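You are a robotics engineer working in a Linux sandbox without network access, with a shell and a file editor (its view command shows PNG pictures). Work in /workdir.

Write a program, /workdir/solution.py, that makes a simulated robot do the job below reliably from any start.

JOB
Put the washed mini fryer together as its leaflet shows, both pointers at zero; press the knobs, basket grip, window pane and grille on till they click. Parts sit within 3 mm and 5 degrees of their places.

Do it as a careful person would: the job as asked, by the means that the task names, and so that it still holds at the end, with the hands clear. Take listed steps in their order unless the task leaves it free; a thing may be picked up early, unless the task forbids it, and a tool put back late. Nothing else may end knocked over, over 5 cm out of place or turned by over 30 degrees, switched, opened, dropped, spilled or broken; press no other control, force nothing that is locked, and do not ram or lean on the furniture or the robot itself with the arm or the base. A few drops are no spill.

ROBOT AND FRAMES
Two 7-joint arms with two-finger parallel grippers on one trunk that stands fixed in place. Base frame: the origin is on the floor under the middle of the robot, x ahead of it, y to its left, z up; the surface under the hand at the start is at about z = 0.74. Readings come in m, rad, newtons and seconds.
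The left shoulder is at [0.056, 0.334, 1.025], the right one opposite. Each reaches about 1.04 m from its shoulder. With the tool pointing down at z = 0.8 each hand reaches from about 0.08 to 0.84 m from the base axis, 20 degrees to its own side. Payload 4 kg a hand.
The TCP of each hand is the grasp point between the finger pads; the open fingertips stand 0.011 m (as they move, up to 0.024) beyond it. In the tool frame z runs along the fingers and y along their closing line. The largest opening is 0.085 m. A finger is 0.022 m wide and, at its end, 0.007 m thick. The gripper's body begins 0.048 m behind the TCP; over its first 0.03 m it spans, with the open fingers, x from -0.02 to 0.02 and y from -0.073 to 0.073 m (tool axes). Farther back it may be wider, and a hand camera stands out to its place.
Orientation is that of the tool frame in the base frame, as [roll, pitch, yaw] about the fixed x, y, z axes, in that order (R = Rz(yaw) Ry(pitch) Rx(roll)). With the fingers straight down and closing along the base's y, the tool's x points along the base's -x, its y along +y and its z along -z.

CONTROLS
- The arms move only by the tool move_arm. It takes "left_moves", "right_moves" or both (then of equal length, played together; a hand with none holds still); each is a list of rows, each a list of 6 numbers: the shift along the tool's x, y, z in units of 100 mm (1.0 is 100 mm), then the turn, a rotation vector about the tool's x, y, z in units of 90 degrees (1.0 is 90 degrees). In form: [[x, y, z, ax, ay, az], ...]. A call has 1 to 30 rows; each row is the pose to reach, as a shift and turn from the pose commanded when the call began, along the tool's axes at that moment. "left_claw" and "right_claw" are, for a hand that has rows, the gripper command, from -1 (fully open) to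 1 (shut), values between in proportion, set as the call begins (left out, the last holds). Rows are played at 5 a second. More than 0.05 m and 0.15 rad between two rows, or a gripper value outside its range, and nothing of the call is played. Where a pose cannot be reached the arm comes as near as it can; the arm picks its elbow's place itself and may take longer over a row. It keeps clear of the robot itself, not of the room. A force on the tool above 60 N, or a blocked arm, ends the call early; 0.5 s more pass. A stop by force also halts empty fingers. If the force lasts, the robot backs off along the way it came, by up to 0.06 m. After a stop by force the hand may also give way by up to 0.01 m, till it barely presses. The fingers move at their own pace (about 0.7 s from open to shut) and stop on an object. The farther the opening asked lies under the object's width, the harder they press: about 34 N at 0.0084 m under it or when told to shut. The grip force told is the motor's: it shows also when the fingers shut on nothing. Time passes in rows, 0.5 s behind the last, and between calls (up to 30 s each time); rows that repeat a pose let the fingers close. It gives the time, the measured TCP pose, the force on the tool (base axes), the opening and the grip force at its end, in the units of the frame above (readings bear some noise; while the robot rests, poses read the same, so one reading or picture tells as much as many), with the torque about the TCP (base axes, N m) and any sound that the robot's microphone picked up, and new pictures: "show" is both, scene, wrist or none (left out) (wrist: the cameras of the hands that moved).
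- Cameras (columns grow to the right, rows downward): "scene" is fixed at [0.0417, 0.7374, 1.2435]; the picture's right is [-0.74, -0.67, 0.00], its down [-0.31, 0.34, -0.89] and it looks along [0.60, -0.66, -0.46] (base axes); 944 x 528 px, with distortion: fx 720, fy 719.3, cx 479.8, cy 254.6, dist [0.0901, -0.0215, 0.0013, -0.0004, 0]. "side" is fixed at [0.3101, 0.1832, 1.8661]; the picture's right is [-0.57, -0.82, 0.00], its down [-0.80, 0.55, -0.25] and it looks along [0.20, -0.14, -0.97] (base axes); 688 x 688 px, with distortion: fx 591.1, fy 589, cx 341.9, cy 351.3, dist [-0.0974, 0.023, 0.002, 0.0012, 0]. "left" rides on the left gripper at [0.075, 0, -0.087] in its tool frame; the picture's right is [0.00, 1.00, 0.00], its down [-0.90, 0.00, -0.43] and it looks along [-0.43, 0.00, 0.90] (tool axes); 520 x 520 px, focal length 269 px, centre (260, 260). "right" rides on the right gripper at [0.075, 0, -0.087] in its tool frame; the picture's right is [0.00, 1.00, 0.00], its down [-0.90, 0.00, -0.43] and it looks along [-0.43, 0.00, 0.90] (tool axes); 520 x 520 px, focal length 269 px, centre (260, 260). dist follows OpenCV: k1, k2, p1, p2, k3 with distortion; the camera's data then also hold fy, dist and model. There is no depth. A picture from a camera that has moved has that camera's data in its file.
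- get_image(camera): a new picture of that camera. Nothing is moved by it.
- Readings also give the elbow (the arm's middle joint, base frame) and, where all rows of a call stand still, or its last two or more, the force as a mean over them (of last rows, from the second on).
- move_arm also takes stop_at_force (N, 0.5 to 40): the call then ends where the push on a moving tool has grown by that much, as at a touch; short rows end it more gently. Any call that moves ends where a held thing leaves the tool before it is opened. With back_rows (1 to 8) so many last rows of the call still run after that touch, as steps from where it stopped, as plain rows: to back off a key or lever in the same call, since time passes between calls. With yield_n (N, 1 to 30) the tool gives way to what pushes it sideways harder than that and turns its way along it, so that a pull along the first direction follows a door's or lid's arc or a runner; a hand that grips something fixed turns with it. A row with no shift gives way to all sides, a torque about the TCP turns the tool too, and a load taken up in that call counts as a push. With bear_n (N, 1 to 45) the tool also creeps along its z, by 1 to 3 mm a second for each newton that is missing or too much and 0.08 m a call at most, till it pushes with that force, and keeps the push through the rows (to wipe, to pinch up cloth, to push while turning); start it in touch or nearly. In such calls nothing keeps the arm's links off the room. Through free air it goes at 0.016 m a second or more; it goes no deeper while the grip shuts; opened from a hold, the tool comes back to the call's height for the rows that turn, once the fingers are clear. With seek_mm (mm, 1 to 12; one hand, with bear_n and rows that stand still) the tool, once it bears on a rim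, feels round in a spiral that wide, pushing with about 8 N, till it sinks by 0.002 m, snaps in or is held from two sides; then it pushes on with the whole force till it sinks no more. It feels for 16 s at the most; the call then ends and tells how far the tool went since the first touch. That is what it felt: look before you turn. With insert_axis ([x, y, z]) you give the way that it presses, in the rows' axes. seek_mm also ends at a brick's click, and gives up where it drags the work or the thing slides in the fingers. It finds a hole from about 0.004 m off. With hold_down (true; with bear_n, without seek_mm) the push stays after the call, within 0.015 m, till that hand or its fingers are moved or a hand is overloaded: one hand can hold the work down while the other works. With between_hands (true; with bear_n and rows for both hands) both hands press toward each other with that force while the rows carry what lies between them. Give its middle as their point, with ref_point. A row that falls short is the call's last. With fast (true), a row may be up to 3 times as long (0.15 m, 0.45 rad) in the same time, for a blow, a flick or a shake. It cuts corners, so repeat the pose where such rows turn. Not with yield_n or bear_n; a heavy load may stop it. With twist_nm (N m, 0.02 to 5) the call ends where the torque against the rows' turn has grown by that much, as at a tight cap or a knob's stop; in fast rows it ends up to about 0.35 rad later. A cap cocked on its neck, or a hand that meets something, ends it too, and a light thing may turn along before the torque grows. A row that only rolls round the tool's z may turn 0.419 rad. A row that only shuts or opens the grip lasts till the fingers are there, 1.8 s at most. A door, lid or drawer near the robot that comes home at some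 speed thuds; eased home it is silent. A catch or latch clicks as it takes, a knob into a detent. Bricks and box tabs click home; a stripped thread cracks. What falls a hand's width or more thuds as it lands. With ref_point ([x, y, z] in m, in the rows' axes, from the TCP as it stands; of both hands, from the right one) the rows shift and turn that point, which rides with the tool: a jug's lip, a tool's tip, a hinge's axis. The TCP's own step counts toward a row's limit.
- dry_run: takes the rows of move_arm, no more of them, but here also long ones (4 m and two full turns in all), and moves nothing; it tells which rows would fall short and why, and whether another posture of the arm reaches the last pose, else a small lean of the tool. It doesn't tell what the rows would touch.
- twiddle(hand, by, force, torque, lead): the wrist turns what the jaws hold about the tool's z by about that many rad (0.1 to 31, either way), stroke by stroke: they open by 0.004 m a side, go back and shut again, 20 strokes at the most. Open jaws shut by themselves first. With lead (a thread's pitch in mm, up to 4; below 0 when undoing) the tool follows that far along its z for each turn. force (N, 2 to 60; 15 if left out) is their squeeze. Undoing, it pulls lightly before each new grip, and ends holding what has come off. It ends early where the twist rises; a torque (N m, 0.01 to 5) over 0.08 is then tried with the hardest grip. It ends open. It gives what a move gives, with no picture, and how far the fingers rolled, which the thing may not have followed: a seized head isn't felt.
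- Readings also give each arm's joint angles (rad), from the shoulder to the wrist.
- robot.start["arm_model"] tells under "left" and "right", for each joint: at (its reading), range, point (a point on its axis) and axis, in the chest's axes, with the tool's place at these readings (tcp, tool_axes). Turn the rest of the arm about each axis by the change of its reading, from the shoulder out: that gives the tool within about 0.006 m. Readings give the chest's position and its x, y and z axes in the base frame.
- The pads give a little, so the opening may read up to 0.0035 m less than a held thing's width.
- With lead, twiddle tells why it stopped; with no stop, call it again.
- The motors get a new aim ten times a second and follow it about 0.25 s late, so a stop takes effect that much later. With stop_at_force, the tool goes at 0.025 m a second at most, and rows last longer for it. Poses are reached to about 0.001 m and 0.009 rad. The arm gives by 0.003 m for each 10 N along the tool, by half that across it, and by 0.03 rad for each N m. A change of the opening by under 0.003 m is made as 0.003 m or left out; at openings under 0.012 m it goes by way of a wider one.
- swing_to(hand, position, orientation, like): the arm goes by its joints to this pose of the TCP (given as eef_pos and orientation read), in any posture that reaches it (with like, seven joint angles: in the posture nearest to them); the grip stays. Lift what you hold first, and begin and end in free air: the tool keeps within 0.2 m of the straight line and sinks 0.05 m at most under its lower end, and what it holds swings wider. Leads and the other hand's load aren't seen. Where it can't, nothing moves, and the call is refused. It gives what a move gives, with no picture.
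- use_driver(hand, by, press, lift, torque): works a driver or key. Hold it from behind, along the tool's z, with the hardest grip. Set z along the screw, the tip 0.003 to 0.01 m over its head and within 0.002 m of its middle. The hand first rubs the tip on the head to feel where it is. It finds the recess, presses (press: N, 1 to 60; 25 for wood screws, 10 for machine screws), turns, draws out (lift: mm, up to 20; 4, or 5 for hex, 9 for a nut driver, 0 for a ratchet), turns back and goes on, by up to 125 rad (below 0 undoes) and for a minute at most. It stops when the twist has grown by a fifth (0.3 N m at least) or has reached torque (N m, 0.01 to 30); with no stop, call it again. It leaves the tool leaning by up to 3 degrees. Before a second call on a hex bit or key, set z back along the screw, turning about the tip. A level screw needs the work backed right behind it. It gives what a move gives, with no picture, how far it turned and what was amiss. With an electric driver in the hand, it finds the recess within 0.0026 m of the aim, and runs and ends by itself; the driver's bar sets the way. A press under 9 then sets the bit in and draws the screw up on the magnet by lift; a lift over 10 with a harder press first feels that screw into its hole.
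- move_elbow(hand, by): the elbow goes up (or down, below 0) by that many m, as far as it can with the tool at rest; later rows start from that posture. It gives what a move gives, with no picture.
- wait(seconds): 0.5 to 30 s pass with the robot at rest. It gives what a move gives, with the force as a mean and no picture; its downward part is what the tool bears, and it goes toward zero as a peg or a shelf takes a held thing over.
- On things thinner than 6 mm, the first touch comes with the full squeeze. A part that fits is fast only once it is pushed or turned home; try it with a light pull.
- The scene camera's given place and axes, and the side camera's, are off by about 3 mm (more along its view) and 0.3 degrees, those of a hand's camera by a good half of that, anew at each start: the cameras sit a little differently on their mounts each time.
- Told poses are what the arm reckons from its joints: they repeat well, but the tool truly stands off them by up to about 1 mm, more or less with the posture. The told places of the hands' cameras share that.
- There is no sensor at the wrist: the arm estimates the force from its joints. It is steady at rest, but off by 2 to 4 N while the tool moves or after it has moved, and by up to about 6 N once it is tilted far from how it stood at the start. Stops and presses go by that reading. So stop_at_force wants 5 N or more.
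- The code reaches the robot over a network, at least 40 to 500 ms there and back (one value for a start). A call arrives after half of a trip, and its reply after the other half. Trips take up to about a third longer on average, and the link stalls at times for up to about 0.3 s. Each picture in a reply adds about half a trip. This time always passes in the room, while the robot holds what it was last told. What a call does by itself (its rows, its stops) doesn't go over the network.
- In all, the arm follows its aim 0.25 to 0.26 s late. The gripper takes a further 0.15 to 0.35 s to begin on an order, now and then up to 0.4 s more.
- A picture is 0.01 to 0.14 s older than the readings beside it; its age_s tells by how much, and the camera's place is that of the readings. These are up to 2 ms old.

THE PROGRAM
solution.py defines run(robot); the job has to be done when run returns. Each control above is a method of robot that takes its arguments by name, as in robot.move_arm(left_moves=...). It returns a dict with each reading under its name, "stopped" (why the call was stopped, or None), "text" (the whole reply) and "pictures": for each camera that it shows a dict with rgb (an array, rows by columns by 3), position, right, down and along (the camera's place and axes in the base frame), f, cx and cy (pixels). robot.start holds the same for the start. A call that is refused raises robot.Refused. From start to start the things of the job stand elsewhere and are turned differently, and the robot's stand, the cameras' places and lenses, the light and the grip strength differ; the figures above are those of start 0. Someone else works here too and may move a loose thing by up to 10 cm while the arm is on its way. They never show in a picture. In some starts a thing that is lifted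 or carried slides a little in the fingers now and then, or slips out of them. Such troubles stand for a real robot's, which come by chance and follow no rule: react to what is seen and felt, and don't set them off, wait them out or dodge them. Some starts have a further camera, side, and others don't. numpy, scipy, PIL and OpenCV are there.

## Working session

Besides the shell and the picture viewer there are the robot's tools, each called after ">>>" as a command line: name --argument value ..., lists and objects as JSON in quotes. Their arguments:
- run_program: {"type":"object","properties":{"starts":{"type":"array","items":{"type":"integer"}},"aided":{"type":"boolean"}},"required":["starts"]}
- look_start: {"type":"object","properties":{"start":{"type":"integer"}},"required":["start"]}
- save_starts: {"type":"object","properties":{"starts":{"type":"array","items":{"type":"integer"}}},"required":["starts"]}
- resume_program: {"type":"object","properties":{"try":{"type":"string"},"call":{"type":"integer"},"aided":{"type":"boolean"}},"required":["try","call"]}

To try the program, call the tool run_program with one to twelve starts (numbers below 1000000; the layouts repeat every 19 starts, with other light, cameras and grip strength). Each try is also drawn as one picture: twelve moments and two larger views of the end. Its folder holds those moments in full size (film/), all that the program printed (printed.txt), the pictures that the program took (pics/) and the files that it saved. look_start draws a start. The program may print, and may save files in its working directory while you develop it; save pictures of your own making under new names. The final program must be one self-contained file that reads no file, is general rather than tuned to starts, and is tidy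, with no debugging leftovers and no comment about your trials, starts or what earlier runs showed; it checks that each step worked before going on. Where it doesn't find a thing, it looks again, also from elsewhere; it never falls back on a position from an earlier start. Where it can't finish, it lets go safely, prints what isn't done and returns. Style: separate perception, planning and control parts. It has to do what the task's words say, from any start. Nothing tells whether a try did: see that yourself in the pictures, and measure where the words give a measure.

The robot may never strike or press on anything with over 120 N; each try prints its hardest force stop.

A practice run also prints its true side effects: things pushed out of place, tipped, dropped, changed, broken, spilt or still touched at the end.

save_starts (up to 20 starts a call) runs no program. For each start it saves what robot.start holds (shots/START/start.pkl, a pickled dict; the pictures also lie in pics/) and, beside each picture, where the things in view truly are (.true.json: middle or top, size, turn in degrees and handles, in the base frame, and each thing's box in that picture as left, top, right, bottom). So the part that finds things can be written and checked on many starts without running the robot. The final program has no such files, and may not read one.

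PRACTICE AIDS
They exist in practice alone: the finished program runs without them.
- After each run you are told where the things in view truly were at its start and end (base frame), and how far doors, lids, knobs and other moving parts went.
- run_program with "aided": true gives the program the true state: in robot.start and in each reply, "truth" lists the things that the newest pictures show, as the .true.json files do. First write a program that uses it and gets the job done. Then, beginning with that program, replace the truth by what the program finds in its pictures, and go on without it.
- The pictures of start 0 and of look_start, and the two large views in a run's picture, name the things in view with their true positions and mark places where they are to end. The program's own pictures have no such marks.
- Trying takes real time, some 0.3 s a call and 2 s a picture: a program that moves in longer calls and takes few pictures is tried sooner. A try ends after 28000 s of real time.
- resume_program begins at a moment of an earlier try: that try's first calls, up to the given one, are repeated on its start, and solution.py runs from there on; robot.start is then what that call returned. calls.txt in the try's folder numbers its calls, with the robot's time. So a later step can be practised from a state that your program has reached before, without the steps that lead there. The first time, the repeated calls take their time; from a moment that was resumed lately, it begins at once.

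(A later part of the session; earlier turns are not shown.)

>>> run_program --starts '[0]' --aided true

```text
start 0: the program ran to its end; ended at 76 s after 43 calls; force stops 0; side effects: none; picture: runs/006_start0/film.png
truly, at the start (base frame, m): enamel oil pan middle [0.553, 0.147, 0.786], turned -85.0 degrees; heating unit middle [0.556, -0.228, 0.809], turned -84.0 degrees; small mesh basket middle [0.493, 0.341, 0.786], turned -68.0 degrees; mini fryer cover middle [0.509, -0.413, 0.767], turned -84.0 degrees; grease filter pad middle [0.776, 0.225, 0.756], turned -108.0 degrees; charcoal filter pad middle [0.81, 0.335, 0.756], turned -108.0 degrees; pointer knob middle [0.701, 0.217, 0.748], turned -96.0 degrees; pointer knob middle [0.699, 0.125, 0.748], turned -97.0 degrees; basket grip middle [0.651, 0.302, 0.749], turned 178.0 degrees; window pane middle [0.713, -0.368, 0.746], turned -71.0 degrees; vent grille middle [0.89, -0.376, 0.746], turned -71.0 degrees; mini fryer housing middle [0.603, -0.05, 0.803], turned -90.0 degrees; golden spring roll middle [0.546, 0.495, 0.755], turned -3.0 degrees; golden spring roll middle [0.543, 0.543, 0.755], turned 2.0 degrees; small nugget middle [0.641, 0.503, 0.754], turned 4.0 degrees
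truly, at the end (base frame, m): enamel oil pan middle [0.594, -0.051, 0.817], turned -90.0 degrees; heating unit middle [0.635, -0.049, 0.848], turned -90.0 degrees; small mesh basket middle [0.493, 0.341, 0.786], turned -68.0 degrees; mini fryer cover middle [0.509, -0.413, 0.767], turned -84.0 degrees; grease filter pad middle [0.776, 0.225, 0.756], turned -108.0 degrees; charcoal filter pad middle [0.81, 0.335, 0.756], turned -108.0 degrees; pointer knob middle [0.701, 0.217, 0.748], turned -96.0 degrees; pointer knob middle [0.699, 0.125, 0.748], turned -97.0 degrees; basket grip middle [0.651, 0.302, 0.749], turned 178.0 degrees; window pane middle [0.713, -0.368, 0.746], turned -71.0 degrees; vent grille middle [0.89, -0.376, 0.746], turned -71.0 degrees; golden spring roll middle [0.546, 0.495, 0.755], turned -3.0 degrees; golden spring roll middle [0.543, 0.543, 0.755], turned 2.0 degrees; small nugget middle [0.641, 0.503, 0.754], turned 4.0 degrees; mini fryer housing middle [0.603, -0.05, 0.803], turned -90.0 degrees; small nugget middle [0.709, 0.503, 0.754], turned -3.0 degrees
 38.8 F [-2.0, -0.7, -0.5] M [0.09, -0.26, -0.07] gap 0.0352 0.0  
both r [ 0.5867 -0.1252  0.9462] e [-0.4  0.1 -0.4] t 38.8 F [-0.5, -1.2, 0.0] M [0.12, -0.02, -0.13] gap 0.0356 0.0  
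    enamel oil pan [([0.594, -0.051, 0.817], -90.0, 0, [0.771, 0.863])]
    mini fryer housing [([0.603, -0.05, 0.803], -90.0, 0, [0.74, 0.867])]
go l [0.5    0.3005 1.0509] e [0.  0.5 0.9] t 41.5 F [0.3, -0.1, -0.8] M [-0.03, 0.03, -0.05] gap 0.0352 0.0  
    heating unit [([0.556, -0.228, 0.809], -84.0, 0, [0.74, 0.877])]
grip r [ 0.5868 -0.1251  0.9459] e [0. 0. 0.] t 43.3 F [0.9, -0.8, 2.0] M [0.12, 0.21, -0.15] gap 0.0756 0.0  
go r [ 0.5866 -0.1252  1.0004] e [-0.2 -0.1  0.4] t 44.4 F [-0.3, -2.5, 2.7] M [0.25, 0.19, 0.0] gap 0.0756 0.0  
swing r [ 0.6384 -0.2295  1.    ] e [-0.2 -0.3  0. ] t 52.0 F [0.0, -0.3, -0.5] M [-0.13, -0.1, -0.15] gap 0.0756 0.1  
go r [ 0.6389 -0.2285  0.9206] e [0.3 0.7 0.1] t 53.0 F [-0.1, -1.0, 1.8] M [-0.3, -0.31, -0.22] gap 0.0756 0.0  
    heating unit [([0.556, -0.228, 0.809], -84.0, 0, [0.74, 0.877])]
go r [ 0.639  -0.2297  0.905 ] e [ 0.4 -0.5 -0.5] t 54.2 F [-0.7, -1.8, 0.7] M [-0.14, -0.25, -0.21] gap 0.0756 0.0  
go r [ 0.6383 -0.2286  0.9061] e [-0.3  0.6  0.6] t 55.1 F [0.5, -2.3, 1.1] M [-0.09, -0.11, -0.14] gap 0.0756 0.1  
go r [ 0.6385 -0.2297  0.8598] e [-0.1 -0.5 -0.7] t 57.6 F [-0.2, -0.8, 1.0] M [-0.27, -0.25, -0.29] gap 0.0756 0.1  
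grip r [ 0.6384 -0.2298  0.8606] e [0. 0. 0.] t 59.5 F [-0.2, -0.4, 3.9] M [-0.28, -0.11, -0.31] gap 0.052 33.9  
go r [ 0.6392 -0.2285  1.0052] e [ 0.6  0.7 -0.3] t 61.8 F [-0.5, -0.9, -2.7] M [-0.16, -0.4, -0.23] gap 0.052 33.5  
go r [ 0.7154 -0.0608  1.005 ] e [-0.1 -0.5 -0.5] t 64.5 F [0.4, -1.4, -1.2] M [-0.32, -0.19, -0.23] gap 0.052 34.5  
    heating unit [([0.634, -0.05, 0.953], -90.0, 0, [0.884, 1.022])]
go r [ 0.7163 -0.06    0.9004] e [ 0.8  0.3 23.9] t 70.5 F [-0.6, -0.3, -0.3] M [-0.17, -0.4, -0.19] gap 0.052 34.0 stopped in row 12 (right hand): the force on the tool changed by as much as was asked; the 
    heating unit [([0.635, -0.049, 0.848], -90.0, 0, [0.78, 0.917])]
grip r [ 0.7155 -0.0602  0.9004] e [0. 0. 0.] t 72.0 F [1.0, -1.0, 0.3] M [0.12, -0.07, -0.03] gap 0.0756 0.0  
go r [ 0.7154 -0.0607  0.9601] e [-0.1 -0.5 -0.3] t 73.1 F [0.6, 0.2, 0.5] M [-0.4, -0.08, -0.14] gap 0.0756 0.1  
    heating unit [([0.635, -0.049, 0.848], -90.0, 0, [0.78, 0.917])]
go r [ 0.501  -0.3007  1.051 ] e [ 1.  -0.7  1. ] t 76.1 F [1.1, -1.8, 1.1] M [0.12, 0.15, -0.17] gap 0.0756 0.0
```

```bash
cd /workdir; head -32 runs/006_start0/printed.txt | cut -c1-200
```

```text
swing l [0.5002 0.3001 1.0499] e [ 0.2  0.1 -0.1] t 7.8 F [-0.3, 0.0, 0.4] M [0.0, -0.05, -0.25] gap 0.0852 0.1  
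swing r [ 0.4994 -0.1     1.0497] e [-0.6  0.  -0.3] t 17.2 F [-0.2, -1.7, -0.2] M [0.16, 0.01, -0.04] gap 0.0852 0.1  
    enamel oil pan [([0.553, 0.147, 0.786], -85.0, 0, [0.74, 0.832])]
both l [0.5429 0.2195 0.8958] e [ 0.6 -0.3  0.4] t 19.8 F [1.4, -2.1, 1.7] M [0.28, 0.35, -0.23] gap 0.0396 0.1  
both r [0.551  0.0732 0.8935] e [ 0.   0.2 -0.8] t 19.8 F [1.0, -0.2, 0.5] M [-0.12, 0.01, -0.1] gap 0.04 0.1  
    enamel oil pan [([0.553, 0.147, 0.786], -85.0, 0, [0.74, 0.832])]
both l [0.5421 0.2199 0.8754] e [-0.2  0.1  0. ] t 20.9 F [1.7, -1.1, -0.3] M [0.32, 0.28, 0.0] gap 0.0396 0.0  
both r [0.5515 0.0727 0.8751] e [ 0.5 -0.3  0.8] t 20.9 F [1.2, -1.0, 1.9] M [-0.04, 0.14, -0.09] gap 0.04 0.0  
both l [0.5421 0.2194 0.8377] e [-0.2 -0.4  2.3] t 23.5 F [2.0, 1.8, -0.5] M [-0.11, 0.33, -0.38] gap 0.0396 0.0 stopped in row 2 (right hand): the force on the tool changed by as much as was asked; t
both r [0.551  0.0725 0.8427] e [ 0.  -0.5  8.4] t 23.5 F [-0.5, -2.0, 2.5] M [0.27, 0.25, -0.01] gap 0.04 0.1 stopped in row 2 (right hand): the force on the tool changed by as much as was asked; the
both l [0.5431 0.2204 0.8352] e [ 0.8  0.6 -0.2] t 24.9 F [2.2, 1.4, 0.4] M [-0.42, 0.27, -0.07] gap 0.0116 34.2  
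both r [0.5505 0.0735 0.8337] e [-0.5  0.5 -0.6] t 24.9 F [-2.3, -1.2, 0.8] M [0.55, 0.12, -0.07] gap 0.0112 34.2  
both l [0.5429 0.2202 0.9808] e [0.6 0.4 0.4] t 27.1 F [3.7, 1.3, -2.7] M [-0.32, -0.1, -0.06] gap 0.012 33.6  
both r [0.551  0.0739 0.9789] e [ 0.   0.9 -0.4] t 27.1 F [-2.9, -2.8, -1.3] M [0.57, 0.27, 0.18] gap 0.0116 33.8  
    enamel oil pan [([0.553, 0.147, 0.933], -85.0, 1, [0.885, 0.98])]
both l [0.5881 0.0225 0.9794] e [-1.1 -0.5 -1. ] t 29.4 F [3.6, 0.5, 1.2] M [-0.53, 0.33, 0.3] gap 0.0124 34.2  
both r [ 0.5823 -0.1237  0.9816] e [-2.7  0.3  2.3] t 29.4 F [-4.1, -1.7, -1.7] M [0.44, -0.03, 0.02] gap 0.0112 33.6  
    enamel oil pan [([0.592, -0.052, 0.933], -90.0, 2, [0.883, 0.982])]
both l [0.5909 0.0228 0.8665] e [ 1.7 -0.2  5.1] t 35.8 F [1.6, -0.9, 1.7] M [-0.33, 0.24, 0.04] gap 0.012 34.6 stopped in row 13 (left hand): the force on the tool changed by as much as was asked; th
both r [ 0.5856 -0.124   0.8666] e [0.6 0.  6.3] t 35.8 F [-1.7, -1.0, 0.8] M [0.63, -0.07, -0.04] gap 0.0112 34.0 stopped in row 13 (left hand): the force on the tool changed by as much as was asked;
    enamel oil pan [([0.595, -0.051, 0.819], -90.0, 1, [0.771, 0.867])]
both l [0.5905 0.0227 0.8665] e [-0.4 -0.1  0. ] t 37.5 F [0.1, 1.1, 0.6] M [-0.28, 0.08, -0.21] gap 0.0352 0.1  
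both r [ 0.5871 -0.1253  0.8666] e [ 1.5 -1.3  0. ] t 37.5 F [1.7, -1.3, 0.4] M [0.06, 0.2, -0.19] gap 0.0356 0.1  
both l [0.5906 0.0233 0.9464] e [ 0.1  0.6 -0.1] t 38.8 F [-2.0, -0.7, -0.5] M [0.09, -0.26, -0.07] gap 0.0352 0.0  
both r [ 0.5867 -0.1252  0.9462] e [-0.4  0.1 -0.4] t 38.8 F [-0.5, -1.2, 0.0] M [0.12, -0.02, -0.13] gap 0.0356 0.0  
    enamel oil pan [([0.594, -0.051, 0.817], -90.0, 0, [0.771, 0.863])]
    mini fryer housing [([0.603, -0.05, 0.803], -90.0, 0, [0.74, 0.867])]
go l [0.5    0.3005 1.0509] e [0.  0.5 0.9] t 41.5 F [0.3, -0.1, -0.8] M [-0.03, 0.03, -0.05] gap 0.0352 0.0  
    heating unit [([0.556, -0.228, 0.809], -84.0, 0, [0.74, 0.877])]
grip r [ 0.5868 -0.1251  0.9459] e [0. 0. 0.] t 43.3 F [0.9, -0.8, 2.0] M [0.12, 0.21, -0.15] gap 0.0756 0.0  
go r [ 0.5866 -0.1252  1.0004] e [-0.2 -0.1  0.4] t 44.4 F [-0.3, -2.5, 2.7] M [0.25, 0.19, 0.0] gap 0.0756 0.0  
swing r [ 0.6384 -0.2295  1.    ] e [-0.2 -0.3  0. ] t 52.0 F [0.0, -0.3, -0.5] M [-0.13, -0.1, -0.15] gap 0.0756 0.1  
```

```bash
cd /workdir; ls; ls dev runs; cat dev/base1.py
```

```text
dev
lst.py
pics
runs
shots
solution.py
start0
v
dev:
ba.py
base0.py
base1.py
e1.py
e2.py
e3.py
e4.py
geo.py
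kin.py
mont.py
t1.py
t2.py
t3.py

runs:
002_start0
003_start0
004_start0
005_start0
006_start0
import numpy as np, pickle, time, os
from scipy.spatial.transform import Rotation as Rot
np.set_printoptions(precision=4,suppress=True,linewidth=200)
def T(p=(0,0,0), R=np.eye(3)):
    M=np.eye(4); M[:3,:3]=R; M[:3,3]=p; return M
def rot(v):
    return Rot.from_rotvec(v).as_matrix()
def rz(a): return rot([0,0,np.radians(a)])
DOWN=np.diag([-1.,1.,-1.])
def ori(yaw,tilt=0,az=0):
    a=np.radians(az); return rot(-np.radians(tilt)*np.array([-np.sin(a),np.cos(a),0]))@rz(yaw)@DOWN
def tool(p,yaw,tilt=0,az=0): return T(p,ori(yaw,tilt,az))
CAM=np.array([0.075,0,-0.087])
def lookat(target,dist,yaw,tilt=0,az=0,row=170):
    R=ori(yaw,tilt,az)
    al=np.array([-0.43,0,0.903]); dn=np.array([-0.903,0,-0.43])
    d=al+dn*(row-260)/269; d/=np.linalg.norm(d)
    return T(np.array(target)-R@d*dist-R@CAM,R)
class Kin:
    def __init__(s,start,h):
        m=start['arm_model'][h]; c=np.array(start['chest position']); A=np.array(start['chest axes']).T
        s.h=h; s.side=1 if h=='left' else -1
        s.at=np.array(m['at']); s.rng=np.array(m['range']); s.pt=np.array(m['point'])@A.T+c
        s.ax=np.array(m['axis'])@A.T; s.ax/=np.linalg.norm(s.ax,axis=1)[:,None]
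        s.tcp=T(A@np.array(m['tcp'])+c,Rot.from_matrix(A@np.array(m['tool_axes']).T).as_matrix())
        s.S=np.array([s.pt[0][0],s.pt[0][1],s.pt[1][2]])
    def fk(s,q):
        M=np.eye(4); P=[];X=[]
        Rs=rot(s.ax*(np.array(q)-s.at)[:,None])
        for i in range(7):
            P.append(M[:3,:3]@s.pt[i]+M[:3,3]); X.append(M[:3,:3]@s.ax[i])
            M=M@T(s.pt[i]-Rs[i]@s.pt[i],Rs[i])
        return M@s.tcp,np.array(P),np.array(X)
    def reach(s,G): return np.linalg.norm(G[:3,3]-0.3095*G[:3,2]-s.S)
    def swivel(s,q):
        M,P,X=s.fk(q); w=P[5]-s.S; w/=np.linalg.norm(w); l=np.cross([0,0,1],w); l/=np.linalg.norm(l); u=np.cross(w,l)
        e=np.cross(w,X[3]); return np.degrees(np.arctan2(e@l*s.side,e@u))
    def ik(s,G,sw=0):
        W=G[:3,3]-0.3095*G[:3,2]; d=W-s.S; D=np.linalg.norm(d)
        if D>0.733 or D<0.2: return None
        a,b=0.4208,0.3143; w=d/D; l=np.cross([0,0,1],w); l/=np.linalg.norm(l); u=np.cross(w,l)
        e=u*np.cos(np.radians(sw))+l*s.side*np.sin(np.radians(sw))
        x=(a*a-b*b+D*D)/(2*D); E=s.S+w*x+e*np.sqrt(a*a-x*x)
        up=(E-s.S)/a; fo=(W-E)/b; n=np.cross(e,w)
        A=np.column_stack([np.cross(n,up),n,up]); q1,q2,q3=Rot.from_matrix(A).as_euler('ZYZ')
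        B=np.column_stack([np.cross(n,fo),n,fo]); q5,q6,q7=Rot.from_matrix(B.T@G[:3,:3]@rz(180)).as_euler('ZYZ')
        k=s.side
        return np.array([-k*q1,q2,k*q3,np.arccos(up@fo),k*q5,q6,k*q7])
class Bot:
    def __init__(s,robot):
        s.r=robot; s.last=robot.start; s.shots=[]; s.k={h:Kin(robot.start,h) for h in('left','right')} if 'arm_model' in robot.start else None
    def pose(s,h):
        return T(s.last[h+'_eef_pos'],Rot.from_euler('xyz',s.last[h+'_orientation']).as_matrix())
    def log(s,w,h,goal):
        e=np.linalg.inv(goal)@s.pose(h); q=s.last[h+'_joint angles']
        print(w,h[0],np.round(goal[:3,3],3),'e',np.round(e[:3,3]*1000,1),round(np.degrees(Rot.from_matrix(e[:3,:3]).magnitude()),1),'t',s.last['time_s'],'sw %.0f'%s.k[h].swivel(q),'elb',np.round(s.last[h+'_elbow'],2),'q',np.round(q,1),s.last['stopped'] or '')
    def go(s,h,goal,claw=None,step=0.045,rstep=0.14,**kw):
        a=s.pose(h); d=np.linalg.inv(a)@goal
        rv=Rot.from_matrix(d[:3,:3]).as_rotvec()
        n=max(1,int(np.ceil(max(np.linalg.norm(d[:3,3])/step,np.linalg.norm(rv)/rstep))))
        if n>30:
            f=29/n
            s.go(h,a@T(d[:3,3]*f,Rot.from_rotvec(rv*f).as_matrix()),claw,step,rstep,**kw); return s.go(h,goal,claw,step,rstep,**kw)
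        rows=[list(d[:3,3]*10*(i+1)/n)+list(rv/(np.pi/2)*(i+1)/n) for i in range(n)]
        kw[h+'_moves']=[[float(x) for x in r] for r in rows]
        if claw is not None: kw[h+'_claw']=claw
        s.last=s.r.move_arm(**kw); s.log('go',h,goal)
        return s.last
    def swing(s,h,goal,sw=0):
        q=s.k[h].ik(goal,sw)
        s.last=s.r.swing_to(hand=h,position=goal[:3,3].tolist(),orientation=Rot.from_matrix(goal[:3,:3]).as_euler('xyz').tolist(),like=q.tolist()); s.log('swing',h,goal)
    def snap(s,cam,tag):
        r=s.r.get_image(camera=cam)
        p=dict(r['pictures'][cam]); p['tag']=tag; p['cam']=cam; p['truth']=r.get('truth')
        if cam in('left','right'): p['tool']=s.pose(cam)
        s.shots.append(p); return p
    def save(s,name='shots.pkl'):
        pickle.dump(s.shots,open(name,'wb'))
HANDPTS=np.array([[x,y,z] for x in(-.012,.012) for y in(-.05,.05) for z in(.012,-.02)]+[[x,y,z] for x in(-.02,.02) for y in(-.073,0,.073) for z in(-.045,-.08)]+[[x,y,z] for x in(.06,.1) for y in(-.02,.02) for z in(-.08,-.12)]+[[-.07,y,z] for y in(-.02,.02) for z in(-.08,-.13)]+[[.05*np.cos(a),.05*np.sin(a),z] for a in np.arange(0,6.2,.8) for z in(-.15,-.22,-.3,-.35)]+[[.1,0,-.16]])
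def clear(G,truth,m=0.012):
    P=HANDPTS@G[:3,:3].T+G[:3,3]
    if P[:,2].min()<0.74+m or P[:,1].min()<-0.525 or P[:,0].max()>0.98: return False
    if ((P[:,0]-0.79>(P[:,2]-0.76)*0.72)&(abs(P[:,1]+0.06)<0.25)).any(): return False
    for t in truth:
        Q=(P-t['centre'])@rz(t['yaw'])
        if (abs(Q)<np.array(t['size'])/2+m).all(1).any(): return False
    return True
def lifted(k,G,z):
    U=G.copy(); U[2,3]=max(z,G[2,3])
    while k.reach(U)>0.715:
        d=k.S-U[:3,3]; d[2]=0; U[:3,3]+=0.005*d/np.linalg.norm(d)
    return U
def ext(gap): return 0.011+np.sqrt(0.0568**2-(0.03706-(0.085-gap)/2)**2)-0.04303
def claw(gap): return float(np.clip(1-2*gap/0.085,-1,1))
def up(G,d): return T([0,0,d])@G
HOUS=T([.5935,-.0505,.74])
class X(Bot):
    def __init__(s,robot):
        s.r=robot; s.last=robot.start; s.shots=[]
        st=robot.start if 'arm_model' in robot.start else pickle.load(open('/workdir/shots/0/start.pkl','rb'))
        s.k={h:Kin(st,h) for h in('left','right')}
    def log(s,w,h,goal):
        e=s.pose(h)[:3,3]-goal[:3,3]; L=s.last
        extra={k:v for k,v in L.items() if not k.startswith(('left','right','chest','stop')) and k not in('text','time_s','truth','pictures')}
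        print(w,h[0],s.pose(h)[:3,3],'e',np.round(e*1000,1),'t',L['time_s'],'F',L[h+'_contact_force'],'M',L[h+'_ft_torque'],'gap',L[h+'_finger_gap'],L[h+'_grip_force'],(L['stopped'] or '')[:90],extra or '')
    def grip(s,h,gap):
        s.last=s.r.move_arm(**{h+'_moves':[[0.]*6],h+'_claw':claw(gap)}); s.log('grip',h,s.pose(h))
    def truth(s,name,h,n=0,tag=None):
        p=s.snap(h,tag or name); L=[t for t in p['truth'] if t['name']==name]
        print('   ',name,[(t['centre'],t['yaw'],t['tilt'],t['foot_top_z']) for t in L])
        t=L[n]; return T([*t['centre'][:2],t['foot_top_z'][0]],rz(t['yaw']+90))
    def to(s,h,G,z=1.0):
        k=s.k[h]; s.go(h,lifted(k,s.pose(h),z)); s.swing(h,lifted(k,G,z),0); s.go(h,G)
    def both(s,GL,GR,step=0.03,**kw):
        D={h:np.linalg.inv(s.pose(h))@G for h,G in(('left',GL),('right',GR))}
        n=max(1,int(np.ceil(max(np.linalg.norm(d[:3,3])/step for d in D.values()))))
        for h,d in D.items():
            rv=Rot.from_matrix(d[:3,:3]).as_rotvec(); kw[h+'_moves']=[[float(x) for x in list(d[:3,3]*10*(i+1)/n)+list(rv/(np.pi/2)*(i+1)/n)] for i in range(n)]
        s.last=s.r.move_arm(**kw); s.log('both','left',GL); s.log('both','right',GR)
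    def fine(s,h,G):
        s.go(h,G); s.go(h,G)
def grasp(tip,gap,yaw,tilt=0,az=0):
    R=ori(yaw,tilt,az); return T(np.array(tip)-R[:,2]*ext(gap),R)
```

```bash
cd /workdir; cat dev/e4.py; cat dev/mont.py; cat shots/0/pics/*side*.true.json 2>/dev/null | head -100; ls shots/0 shots/0/pics
```

```text
def run(robot):
    b=X(robot); L,R='left','right'
    b.swing(L,tool([0.5,0.3,1.05],180),0)
    b.swing(R,tool([0.5,-0.1,1.05],180),0)
    # pan
    P=b.truth('enamel oil pan',L); g=grasp([0,0.0735,0.091-0.02],0.01,180,10); gr=grasp([0,-0.0735,0.091-0.02],0.01,180,20)
    b.both(up(P@g,0.06),up(P@gr,0.06),left_claw=claw(0.04),right_claw=claw(0.04)); P=b.truth('enamel oil pan',L); b.both(up(P@g,0.04),up(P@gr,0.04)); b.both(P@g,P@gr,stop_at_force=10)
    b.both(P@g,P@gr,left_claw=1,right_claw=1); b.snap(L,'pan held'); b.snap(R,'pan held')
    b.both(up(P@g,0.145),up(P@gr,0.145)); b.truth('enamel oil pan',L)
    G=HOUS@T([0,0,0.031])
    b.both(up(G@g,0.114),up(G@gr,0.114)); b.truth('enamel oil pan',L); b.snap('scene','pan')
    b.both(up(G@g,-0.005),up(G@gr,-0.005),stop_at_force=8,step=0.01); b.truth('enamel oil pan',L)
    b.both(b.pose(L),b.pose(R),left_claw=claw(0.035),right_claw=claw(0.035)); b.both(up(b.pose(L),0.08),up(b.pose(R),0.08)); b.truth('enamel oil pan',L)
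    b.truth('mini fryer housing',L)
    b.go(L,tool([0.5,0.3,1.05],180))
    # heater
    g=grasp([0.082,0,0.102],0.052,-90,28,90)
    P=b.truth('heating unit',R); b.grip(R,0.075); b.to(R,up(P@g,0.06)); P=b.truth('heating unit',R); b.fine(R,up(P@g,0.045)); b.go(R,P@g,stop_at_force=10)
    b.grip(R,0)
    G=HOUS@T([0.04,0,0.031])@g
    b.go(R,up(P@g,0.145),step=0.02)
    b.go(R,up(G,0.114),step=0.02); b.truth('heating unit',R); b.snap('scene','heat')
    b.go(R,up(G,-0.015),stop_at_force=8,step=0.01); b.truth('heating unit',R)
    b.grip(R,0.075); b.go(R,up(b.pose(R),0.06)); b.truth('heating unit',R); b.snap('scene','heat')
    b.go(R,tool([0.5,-0.3,1.05],-90))
    b.save()
import sys,pickle,numpy as np,cv2
def mont(ims,out,cols=3,scale=1.0,labels=None):
    ims=[cv2.resize(i,None,fx=scale,fy=scale,interpolation=cv2.INTER_CUBIC if scale>1 else cv2.INTER_AREA) for i in ims]
    h=max(i.shape[0] for i in ims); w=max(i.shape[1] for i in ims)
    rows=(len(ims)+cols-1)//cols
    M=np.zeros((rows*h,cols*w,3),np.uint8)
    for k,i in enumerate(ims):
        i=np.ascontiguousarray(i)
        if labels: cv2.putText(i,str(labels[k]),(4,16),0,0.55,(0,255,0),2)
        M[(k//cols)*h:(k//cols)*h+i.shape[0],(k%cols)*w:(k%cols)*w+i.shape[1]]=i
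    cv2.imwrite(out,M[:,:,::-1])
if __name__=='__main__':
    S=pickle.load(open(sys.argv[1],'rb'))
    idx=eval(sys.argv[2]); cols=int(sys.argv[3]); sc=float(sys.argv[4]); rows=int(sys.argv[5]) if len(sys.argv)>5 else 520
    g=float(sys.argv[6]) if len(sys.argv)>6 else 1.0
    mont([(255*(S[i]['rgb'][:rows]/255.)**g).astype(np.uint8) for i in idx],'/workdir/v/m.png',cols,sc,[f"{i} {S[i]['tag']}" for i in idx])
{"time_s": 0.0, "things": [{"name": "enamel oil pan", "centre": [0.553, 0.147, 0.786], "size": [0.158, 0.188, 0.092], "yaw": -85.0, "tilt": 0, "foot_top_z": [0.74, 0.832], "box": [220, 317, 342, 439]}, {"name": "heating unit", "centre": [0.556, -0.228, 0.809], "size": [0.112, 0.215, 0.137], "yaw": -84.0, "tilt": 0, "foot_top_z": [0.74, 0.877], "box": [388, 202, 468, 335]}, {"name": "small mesh basket", "centre": [0.493, 0.341, 0.786], "size": [0.114, 0.179, 0.093], "yaw": -68.0, "tilt": 0, "foot_top_z": [0.74, 0.833], "box": [181, 417, 255, 501]}, {"name": "mini fryer cover", "centre": [0.509, -0.413, 0.767], "size": [0.158, 0.188, 0.054], "yaw": -84.0, "tilt": 0, "foot_top_z": [0.74, 0.794], "handles": [[0.509, -0.413, 0.788]], "box": [497, 213, 579, 304]}, {"name": "grease filter pad", "centre": [0.776, 0.225, 0.756], "size": [0.082, 0.038, 0.007], "yaw": -108.0, "tilt": 0, "foot_top_z": [0.753, 0.76], "box": [168, 301, 212, 331]}, {"name": "charcoal filter pad", "centre": [0.81, 0.335, 0.756], "size": [0.082, 0.038, 0.007], "yaw": -108.0, "tilt": 0, "foot_top_z": [0.753, 0.76], "box": [113, 317, 157, 346]}, {"name": "pointer knob", "centre": [0.701, 0.217, 0.748], "size": [0.028, 0.026, 0.017], "yaw": -96.0, "tilt": 0, "foot_top_z": [0.74, 0.757], "box": [207, 337, 222, 352]}, {"name": "pointer knob", "centre": [0.699, 0.125, 0.748], "size": [0.028, 0.026, 0.017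], "yaw": -97.0, "tilt": 0, "foot_top_z": [0.74, 0.757], "box": [247, 313, 262, 328]}, {"name": "basket grip", "centre": [0.651, 0.302, 0.749], "size": [0.023, 0.104, 0.018], "yaw": 178.0, "tilt": 0, "foot_top_z": [0.74, 0.758], "box": [165, 370, 216, 406]}, {"name": "window pane", "centre": [0.713, -0.368, 0.746], "size": [0.1, 0.05, 0.013], "yaw": -71.0, "tilt": 0, "foot_top_z": [0.74, 0.753], "box": [426, 168, 468, 212]}, {"name": "vent grille", "centre": [0.89, -0.376, 0.746], "size": [0.096, 0.052, 0.011], "yaw": -71.0, "tilt": 0, "foot_top_z": [0.74, 0.751], "box": [379, 109, 422, 152]}, {"name": "mini fryer housing", "centre": [0.603, -0.05, 0.803], "size": [0.178, 0.27, 0.127], "yaw": -90.0, "tilt": 0, "foot_top_z": [0.74, 0.867], "box": [297, 234, 414, 368]}, {"name": "golden spring roll", "centre": [0.546, 0.495, 0.755], "size": [0.099, 0.029, 0.023], "yaw": -3.0, "tilt": 0, "foot_top_z": [0.744, 0.767], "box": [122, 493, 148, 516]}, {"name": "golden spring roll", "centre": [0.543, 0.543, 0.755], "size": [0.099, 0.029, 0.023], "yaw": 2.0, "tilt": 0, "foot_top_z": [0.744, 0.767], "box": [92, 486, 130, 524]}, {"name": "small nugget", "centre": [0.641, 0.503, 0.754], "size": [0.049, 0.038, 0.021], "yaw": 4.0, "tilt": 0, "foot_top_z": [0.744, 0.765]}]}shots/0:
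pics
start.pkl

shots/0/pics:
000_left.json
000_left.png
000_left.true.json
000_right.json
000_right.png
000_right.true.json
000_scene.json
000_scene.png
000_scene.true.json
000_side.json
000_side.png
000_side.true.json
```

View /workdir/start0/pics/000_side.png

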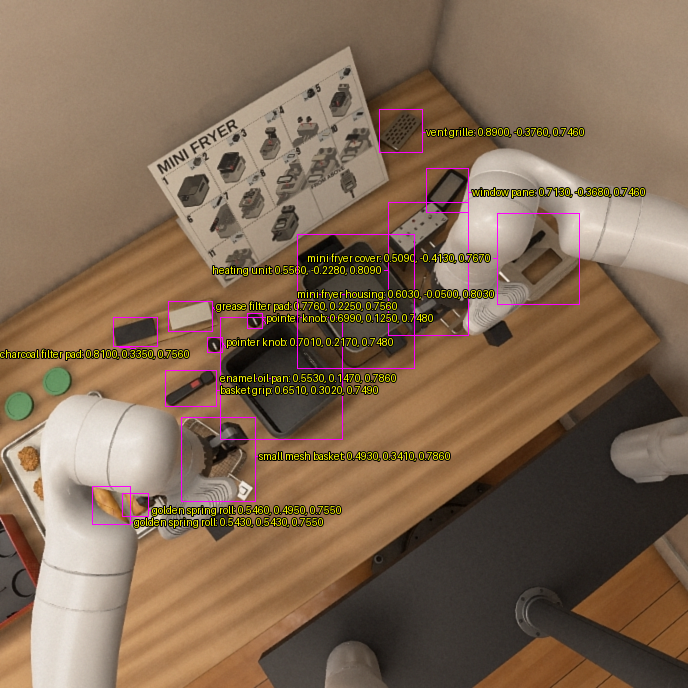

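View /workdir/start0/pics/000_scene.png

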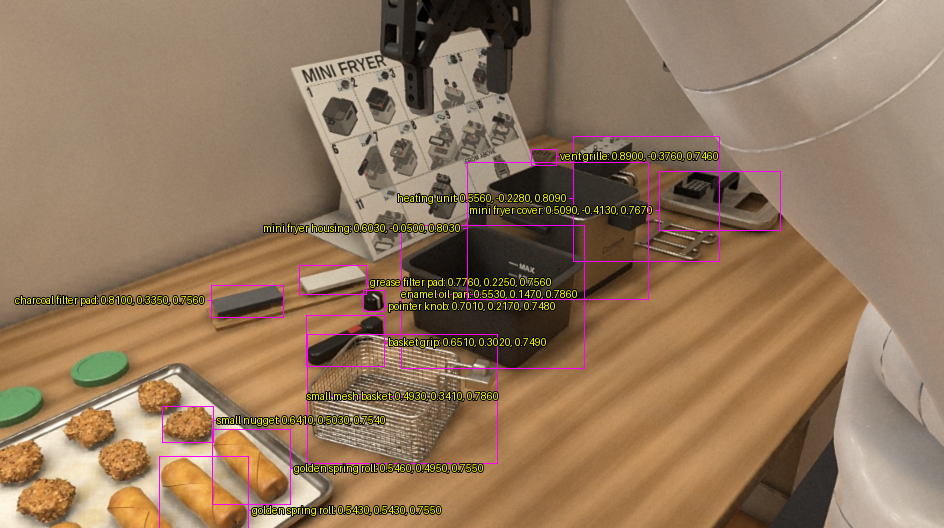

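```bash
cd /workdir; python3 dev/mont.py runs/004_start0/shots.pkl "[0,13,19,28,32,35,39,45,50,54,22,41]" 4 0.9 400 0.8; cat dev/geo.py | head -120
```

```text
from base1 import *
import cv2
from mont import mont
S=pickle.load(open('/workdir/runs/004_start0/shots.pkl','rb')); C=pickle.load(open('/workdir/runs/004_start0/cams.pkl','rb'))
def frame(x,y,yaw,z=0.74): return T([x,y,z],rz(yaw))
FR=dict(hous=frame(.6,-.05,0),heat=frame(.556,-.228,6),cov=frame(.509,-.413,6),pane=frame(.713,-.368,19),gril=frame(.89,-.376,19),pan=frame(.553,.147,5),bask=frame(.493,.341,22),grip=frame(.651,.302,268),knob=frame(.701,.217,-6),pad=frame(.776,.225,-18))
def proj(i,P):
    M=C[i]; Q=(P-M[:3,3])@M[:3,:3]; return Q[...,:2]/Q[...,2:]*S[i]['f']+259.5
def plane(i,F,ax,val,r1,r2,sc,g=0.7):
    """ax: axis held at val (mm); picture: columns r1, rows r2 (upwards)"""
    a=np.arange(r1[0],r1[1],1/sc); b=np.arange(r2[1],r2[0],-1/sc); A,B=np.meshgrid(a,b); V=np.full_like(A,val)
    P=np.stack({'z':[A,B,V],'y':[A,V,B],'x':[V,A,B]}[ax],-1)*1e-3@F[:3,:3].T+F[:3,3]
    uv=proj(i,P).astype(np.float32); im=cv2.remap(S[i]['rgb'],uv[...,0],uv[...,1],cv2.INTER_CUBIC)
    im=(255*(im/255.)**g).astype(np.uint8); o=im.copy()
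    for x in range(int(np.ceil(r1[0]/10))*10,r1[1],10):
        c=int(round((x-r1[0])*sc)); cv2.line(o,(c,0),(c,im.shape[0]),(0,255,255),1); cv2.putText(im,str(x),(c+1,im.shape[0]-3),0,0.38,(255,0,0),1) if sc>=3.5 or x%20==0 else 0
    for y in range(int(np.ceil(r2[0]/10))*10,r2[1],10):
        c=int(round((r2[1]-y)*sc)); cv2.line(o,(0,c),(im.shape[1],c),(0,255,255),1); cv2.putText(im,str(y),(1,c-2),0,0.38,(255,0,0),1)
    return cv2.addWeighted(im,0.75,o,0.25,0)
def show(ims,cols,labels=None): mont(ims,'/workdir/v/m.png',cols,1,labels)
from scipy.optimize import least_squares
from scipy.ndimage import map_coordinates
def rr(cx,cy,z,lx,ly,r,n=14,sides='fblr'):
    """points & outward normals of a rounded rectangle (mm)"""
    P=[];N=[]; t=(np.arange(n)+.5)/n*2-1; a=lx/2-r; b=ly/2-r
    for s,(dx,dy) in zip('fblr',((-1,0),(1,0),(0,1),(0,-1))):
        if s in sides:
            for u in t: P.append([cx+(dx*lx/2 if dx else u*a),cy+(dy*ly/2 if dy else u*b),z]); N.append([dx,dy,0])
    for sx,k1 in((-1,'f'),(1,'b')):
        for sy,k2 in((1,'l'),(-1,'r')):
            if k1 in sides and k2 in sides:
                for an in np.radians([15,45,75]): P.append([cx+sx*(a+r*np.cos(an)),cy+sy*(b+r*np.sin(an)),z]); N.append([sx*np.cos(an),sy*np.sin(an),0])
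    return np.array(P,float),np.array(N,float)
_G={}
def img(i,s=0.6):
    if (i,s) not in _G: _G[i,s]=cv2.GaussianBlur((S[i]['rgb']/255.).astype(np.float32)**0.6,(0,0),s)
    return _G[i,s]
def pn(i,F,P,N):
    W=P*1e-3@F[:3,:3].T+F[:3,3]; t=np.cross(N,[0,0,1])@F[:3,:3].T; uv=proj(i,W); d=proj(i,W+t*1e-4)-uv; d/=np.linalg.norm(d,axis=1)[:,None]
    n=np.column_stack([d[:,1],-d[:,0]]); o=proj(i,W+N@F[:3,:3].T*1e-4)-uv; n*=np.sign((n*o).sum(1))[:,None]
    return uv,n
def search(i,uv,n,R,pol=0):
    s=np.arange(-R-.5,R+.51,.25); Q=(uv[:,None]+n[:,None]*s[None,:,None]).astype(np.float32)
    v=cv2.remap(img(i),Q[...,0],Q[...,1],cv2.INTER_CUBIC); g=v[:,4:]-v[:,:-4]; s=s[2:-2]
    m=np.linalg.norm(g,axis=2)
    if pol: m=m*(g.sum(2)*pol>0)
    k=(m*np.exp(-.5*(s/R)**2)).argmax(1); k=np.clip(k,1,len(s)-2); j=np.arange(len(k)); a,b,c=m[j,k-1],m[j,k],m[j,k+1]
    off=s[k]+.25*np.clip(.5*(a-c)/np.minimum(a-2*b+c,-1e-9),-1,1)
    ok=(b>0.015)&(uv[:,0]>3)&(uv[:,0]<516)&(uv[:,1]>3)&(uv[:,1]<295)
    return uv+n*off[:,None],ok
def fit(name,F,views,p0,fix=(),pol=0,sides='fblr',Rs=(8,6,4,3,2,1.5,1.5),yaw=0):
    keys=['cx','cy','z','lx','ly','r','yaw']; p=np.array(list(p0)+[yaw],float); fr=[k for k in range(7) if keys[k] not in fix]
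    def curve(p):
        P,N=rr(0,0,*p[2:6],sides=sides); R=rz(p[6]); return P@R.T+[p[0],p[1],0],N@R.T
    for R in Rs:
        obs=[]
        for i in views:
            uv,n=pn(i,F,*curve(p)); e,ok=search(i,uv,n,R,pol); obs.append((i,e,n,ok))
        def res(x):
            q=p.copy(); q[fr]=x; P,N=curve(q); W=P*1e-3@F[:3,:3].T+F[:3,3]
            return np.concatenate([((proj(i,W)-e)*n).sum(1)[ok] for i,e,n,ok in obs]+[(x-p[fr])*0.01])
        o=least_squares(res,p[fr],loss='cauchy',f_scale=max(.4,R/4)); p[fr]=o.x
    print('%-12s'%name,' '.join('%s %.2f'%(k,v) for k,v in zip(keys,p)),'med %.2f'%np.median(abs(o.fun)),'inl %.2f'%np.mean(abs(o.fun)<.7))
    CUR.append((F,curve(p)[0],name)); return p
CUR=[]
def over(views,cols,sc=2,size=(330,260),g=.7,cur=None):
    ims=[]; cur=cur or CUR
    for i in views:
        U=np.vstack([proj(i,P*1e-3@F[:3,:3].T+F[:3,3]) for F,P,n in cur]); c=np.clip((U.min(0)+U.max(0))/2,np.array(size)/2,np.array([520,330])-np.array(size)/2).astype(int)-np.array(size)//2
        im=S[i]['rgb'][c[1]:c[1]+size[1],c[0]:c[0]+size[0]]; im=cv2.resize((255*(im/255.)**g).astype(np.uint8),None,fx=sc,fy=sc,interpolation=cv2.INTER_CUBIC)
        for u in (U-c+.5)*sc-.5: cv2.circle(im,(int(round(u[0]*4)),int(round(u[1]*4))),4,(0,255,0),-1,cv2.LINE_AA,2)
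        ims.append(im)
    show(ims,cols,list(views))
FR['hous']=frame(.5935,-.0506,0); FR['cov']=frame(.5087,-.4130,5.55)
def rows(*R):
    L=[]
    for r in R:
        h=max(i.shape[0] for i in r); L.append(np.hstack([np.pad(i,((0,h-i.shape[0]+3),(0,3),(0,0))) for i in r]))
    w=max(l.shape[1] for l in L); cv2.imwrite('/workdir/v/m.png',np.vstack([np.pad(l,((0,0),(0,w-l.shape[1]),(0,0))) for l in L])[...,::-1])
```

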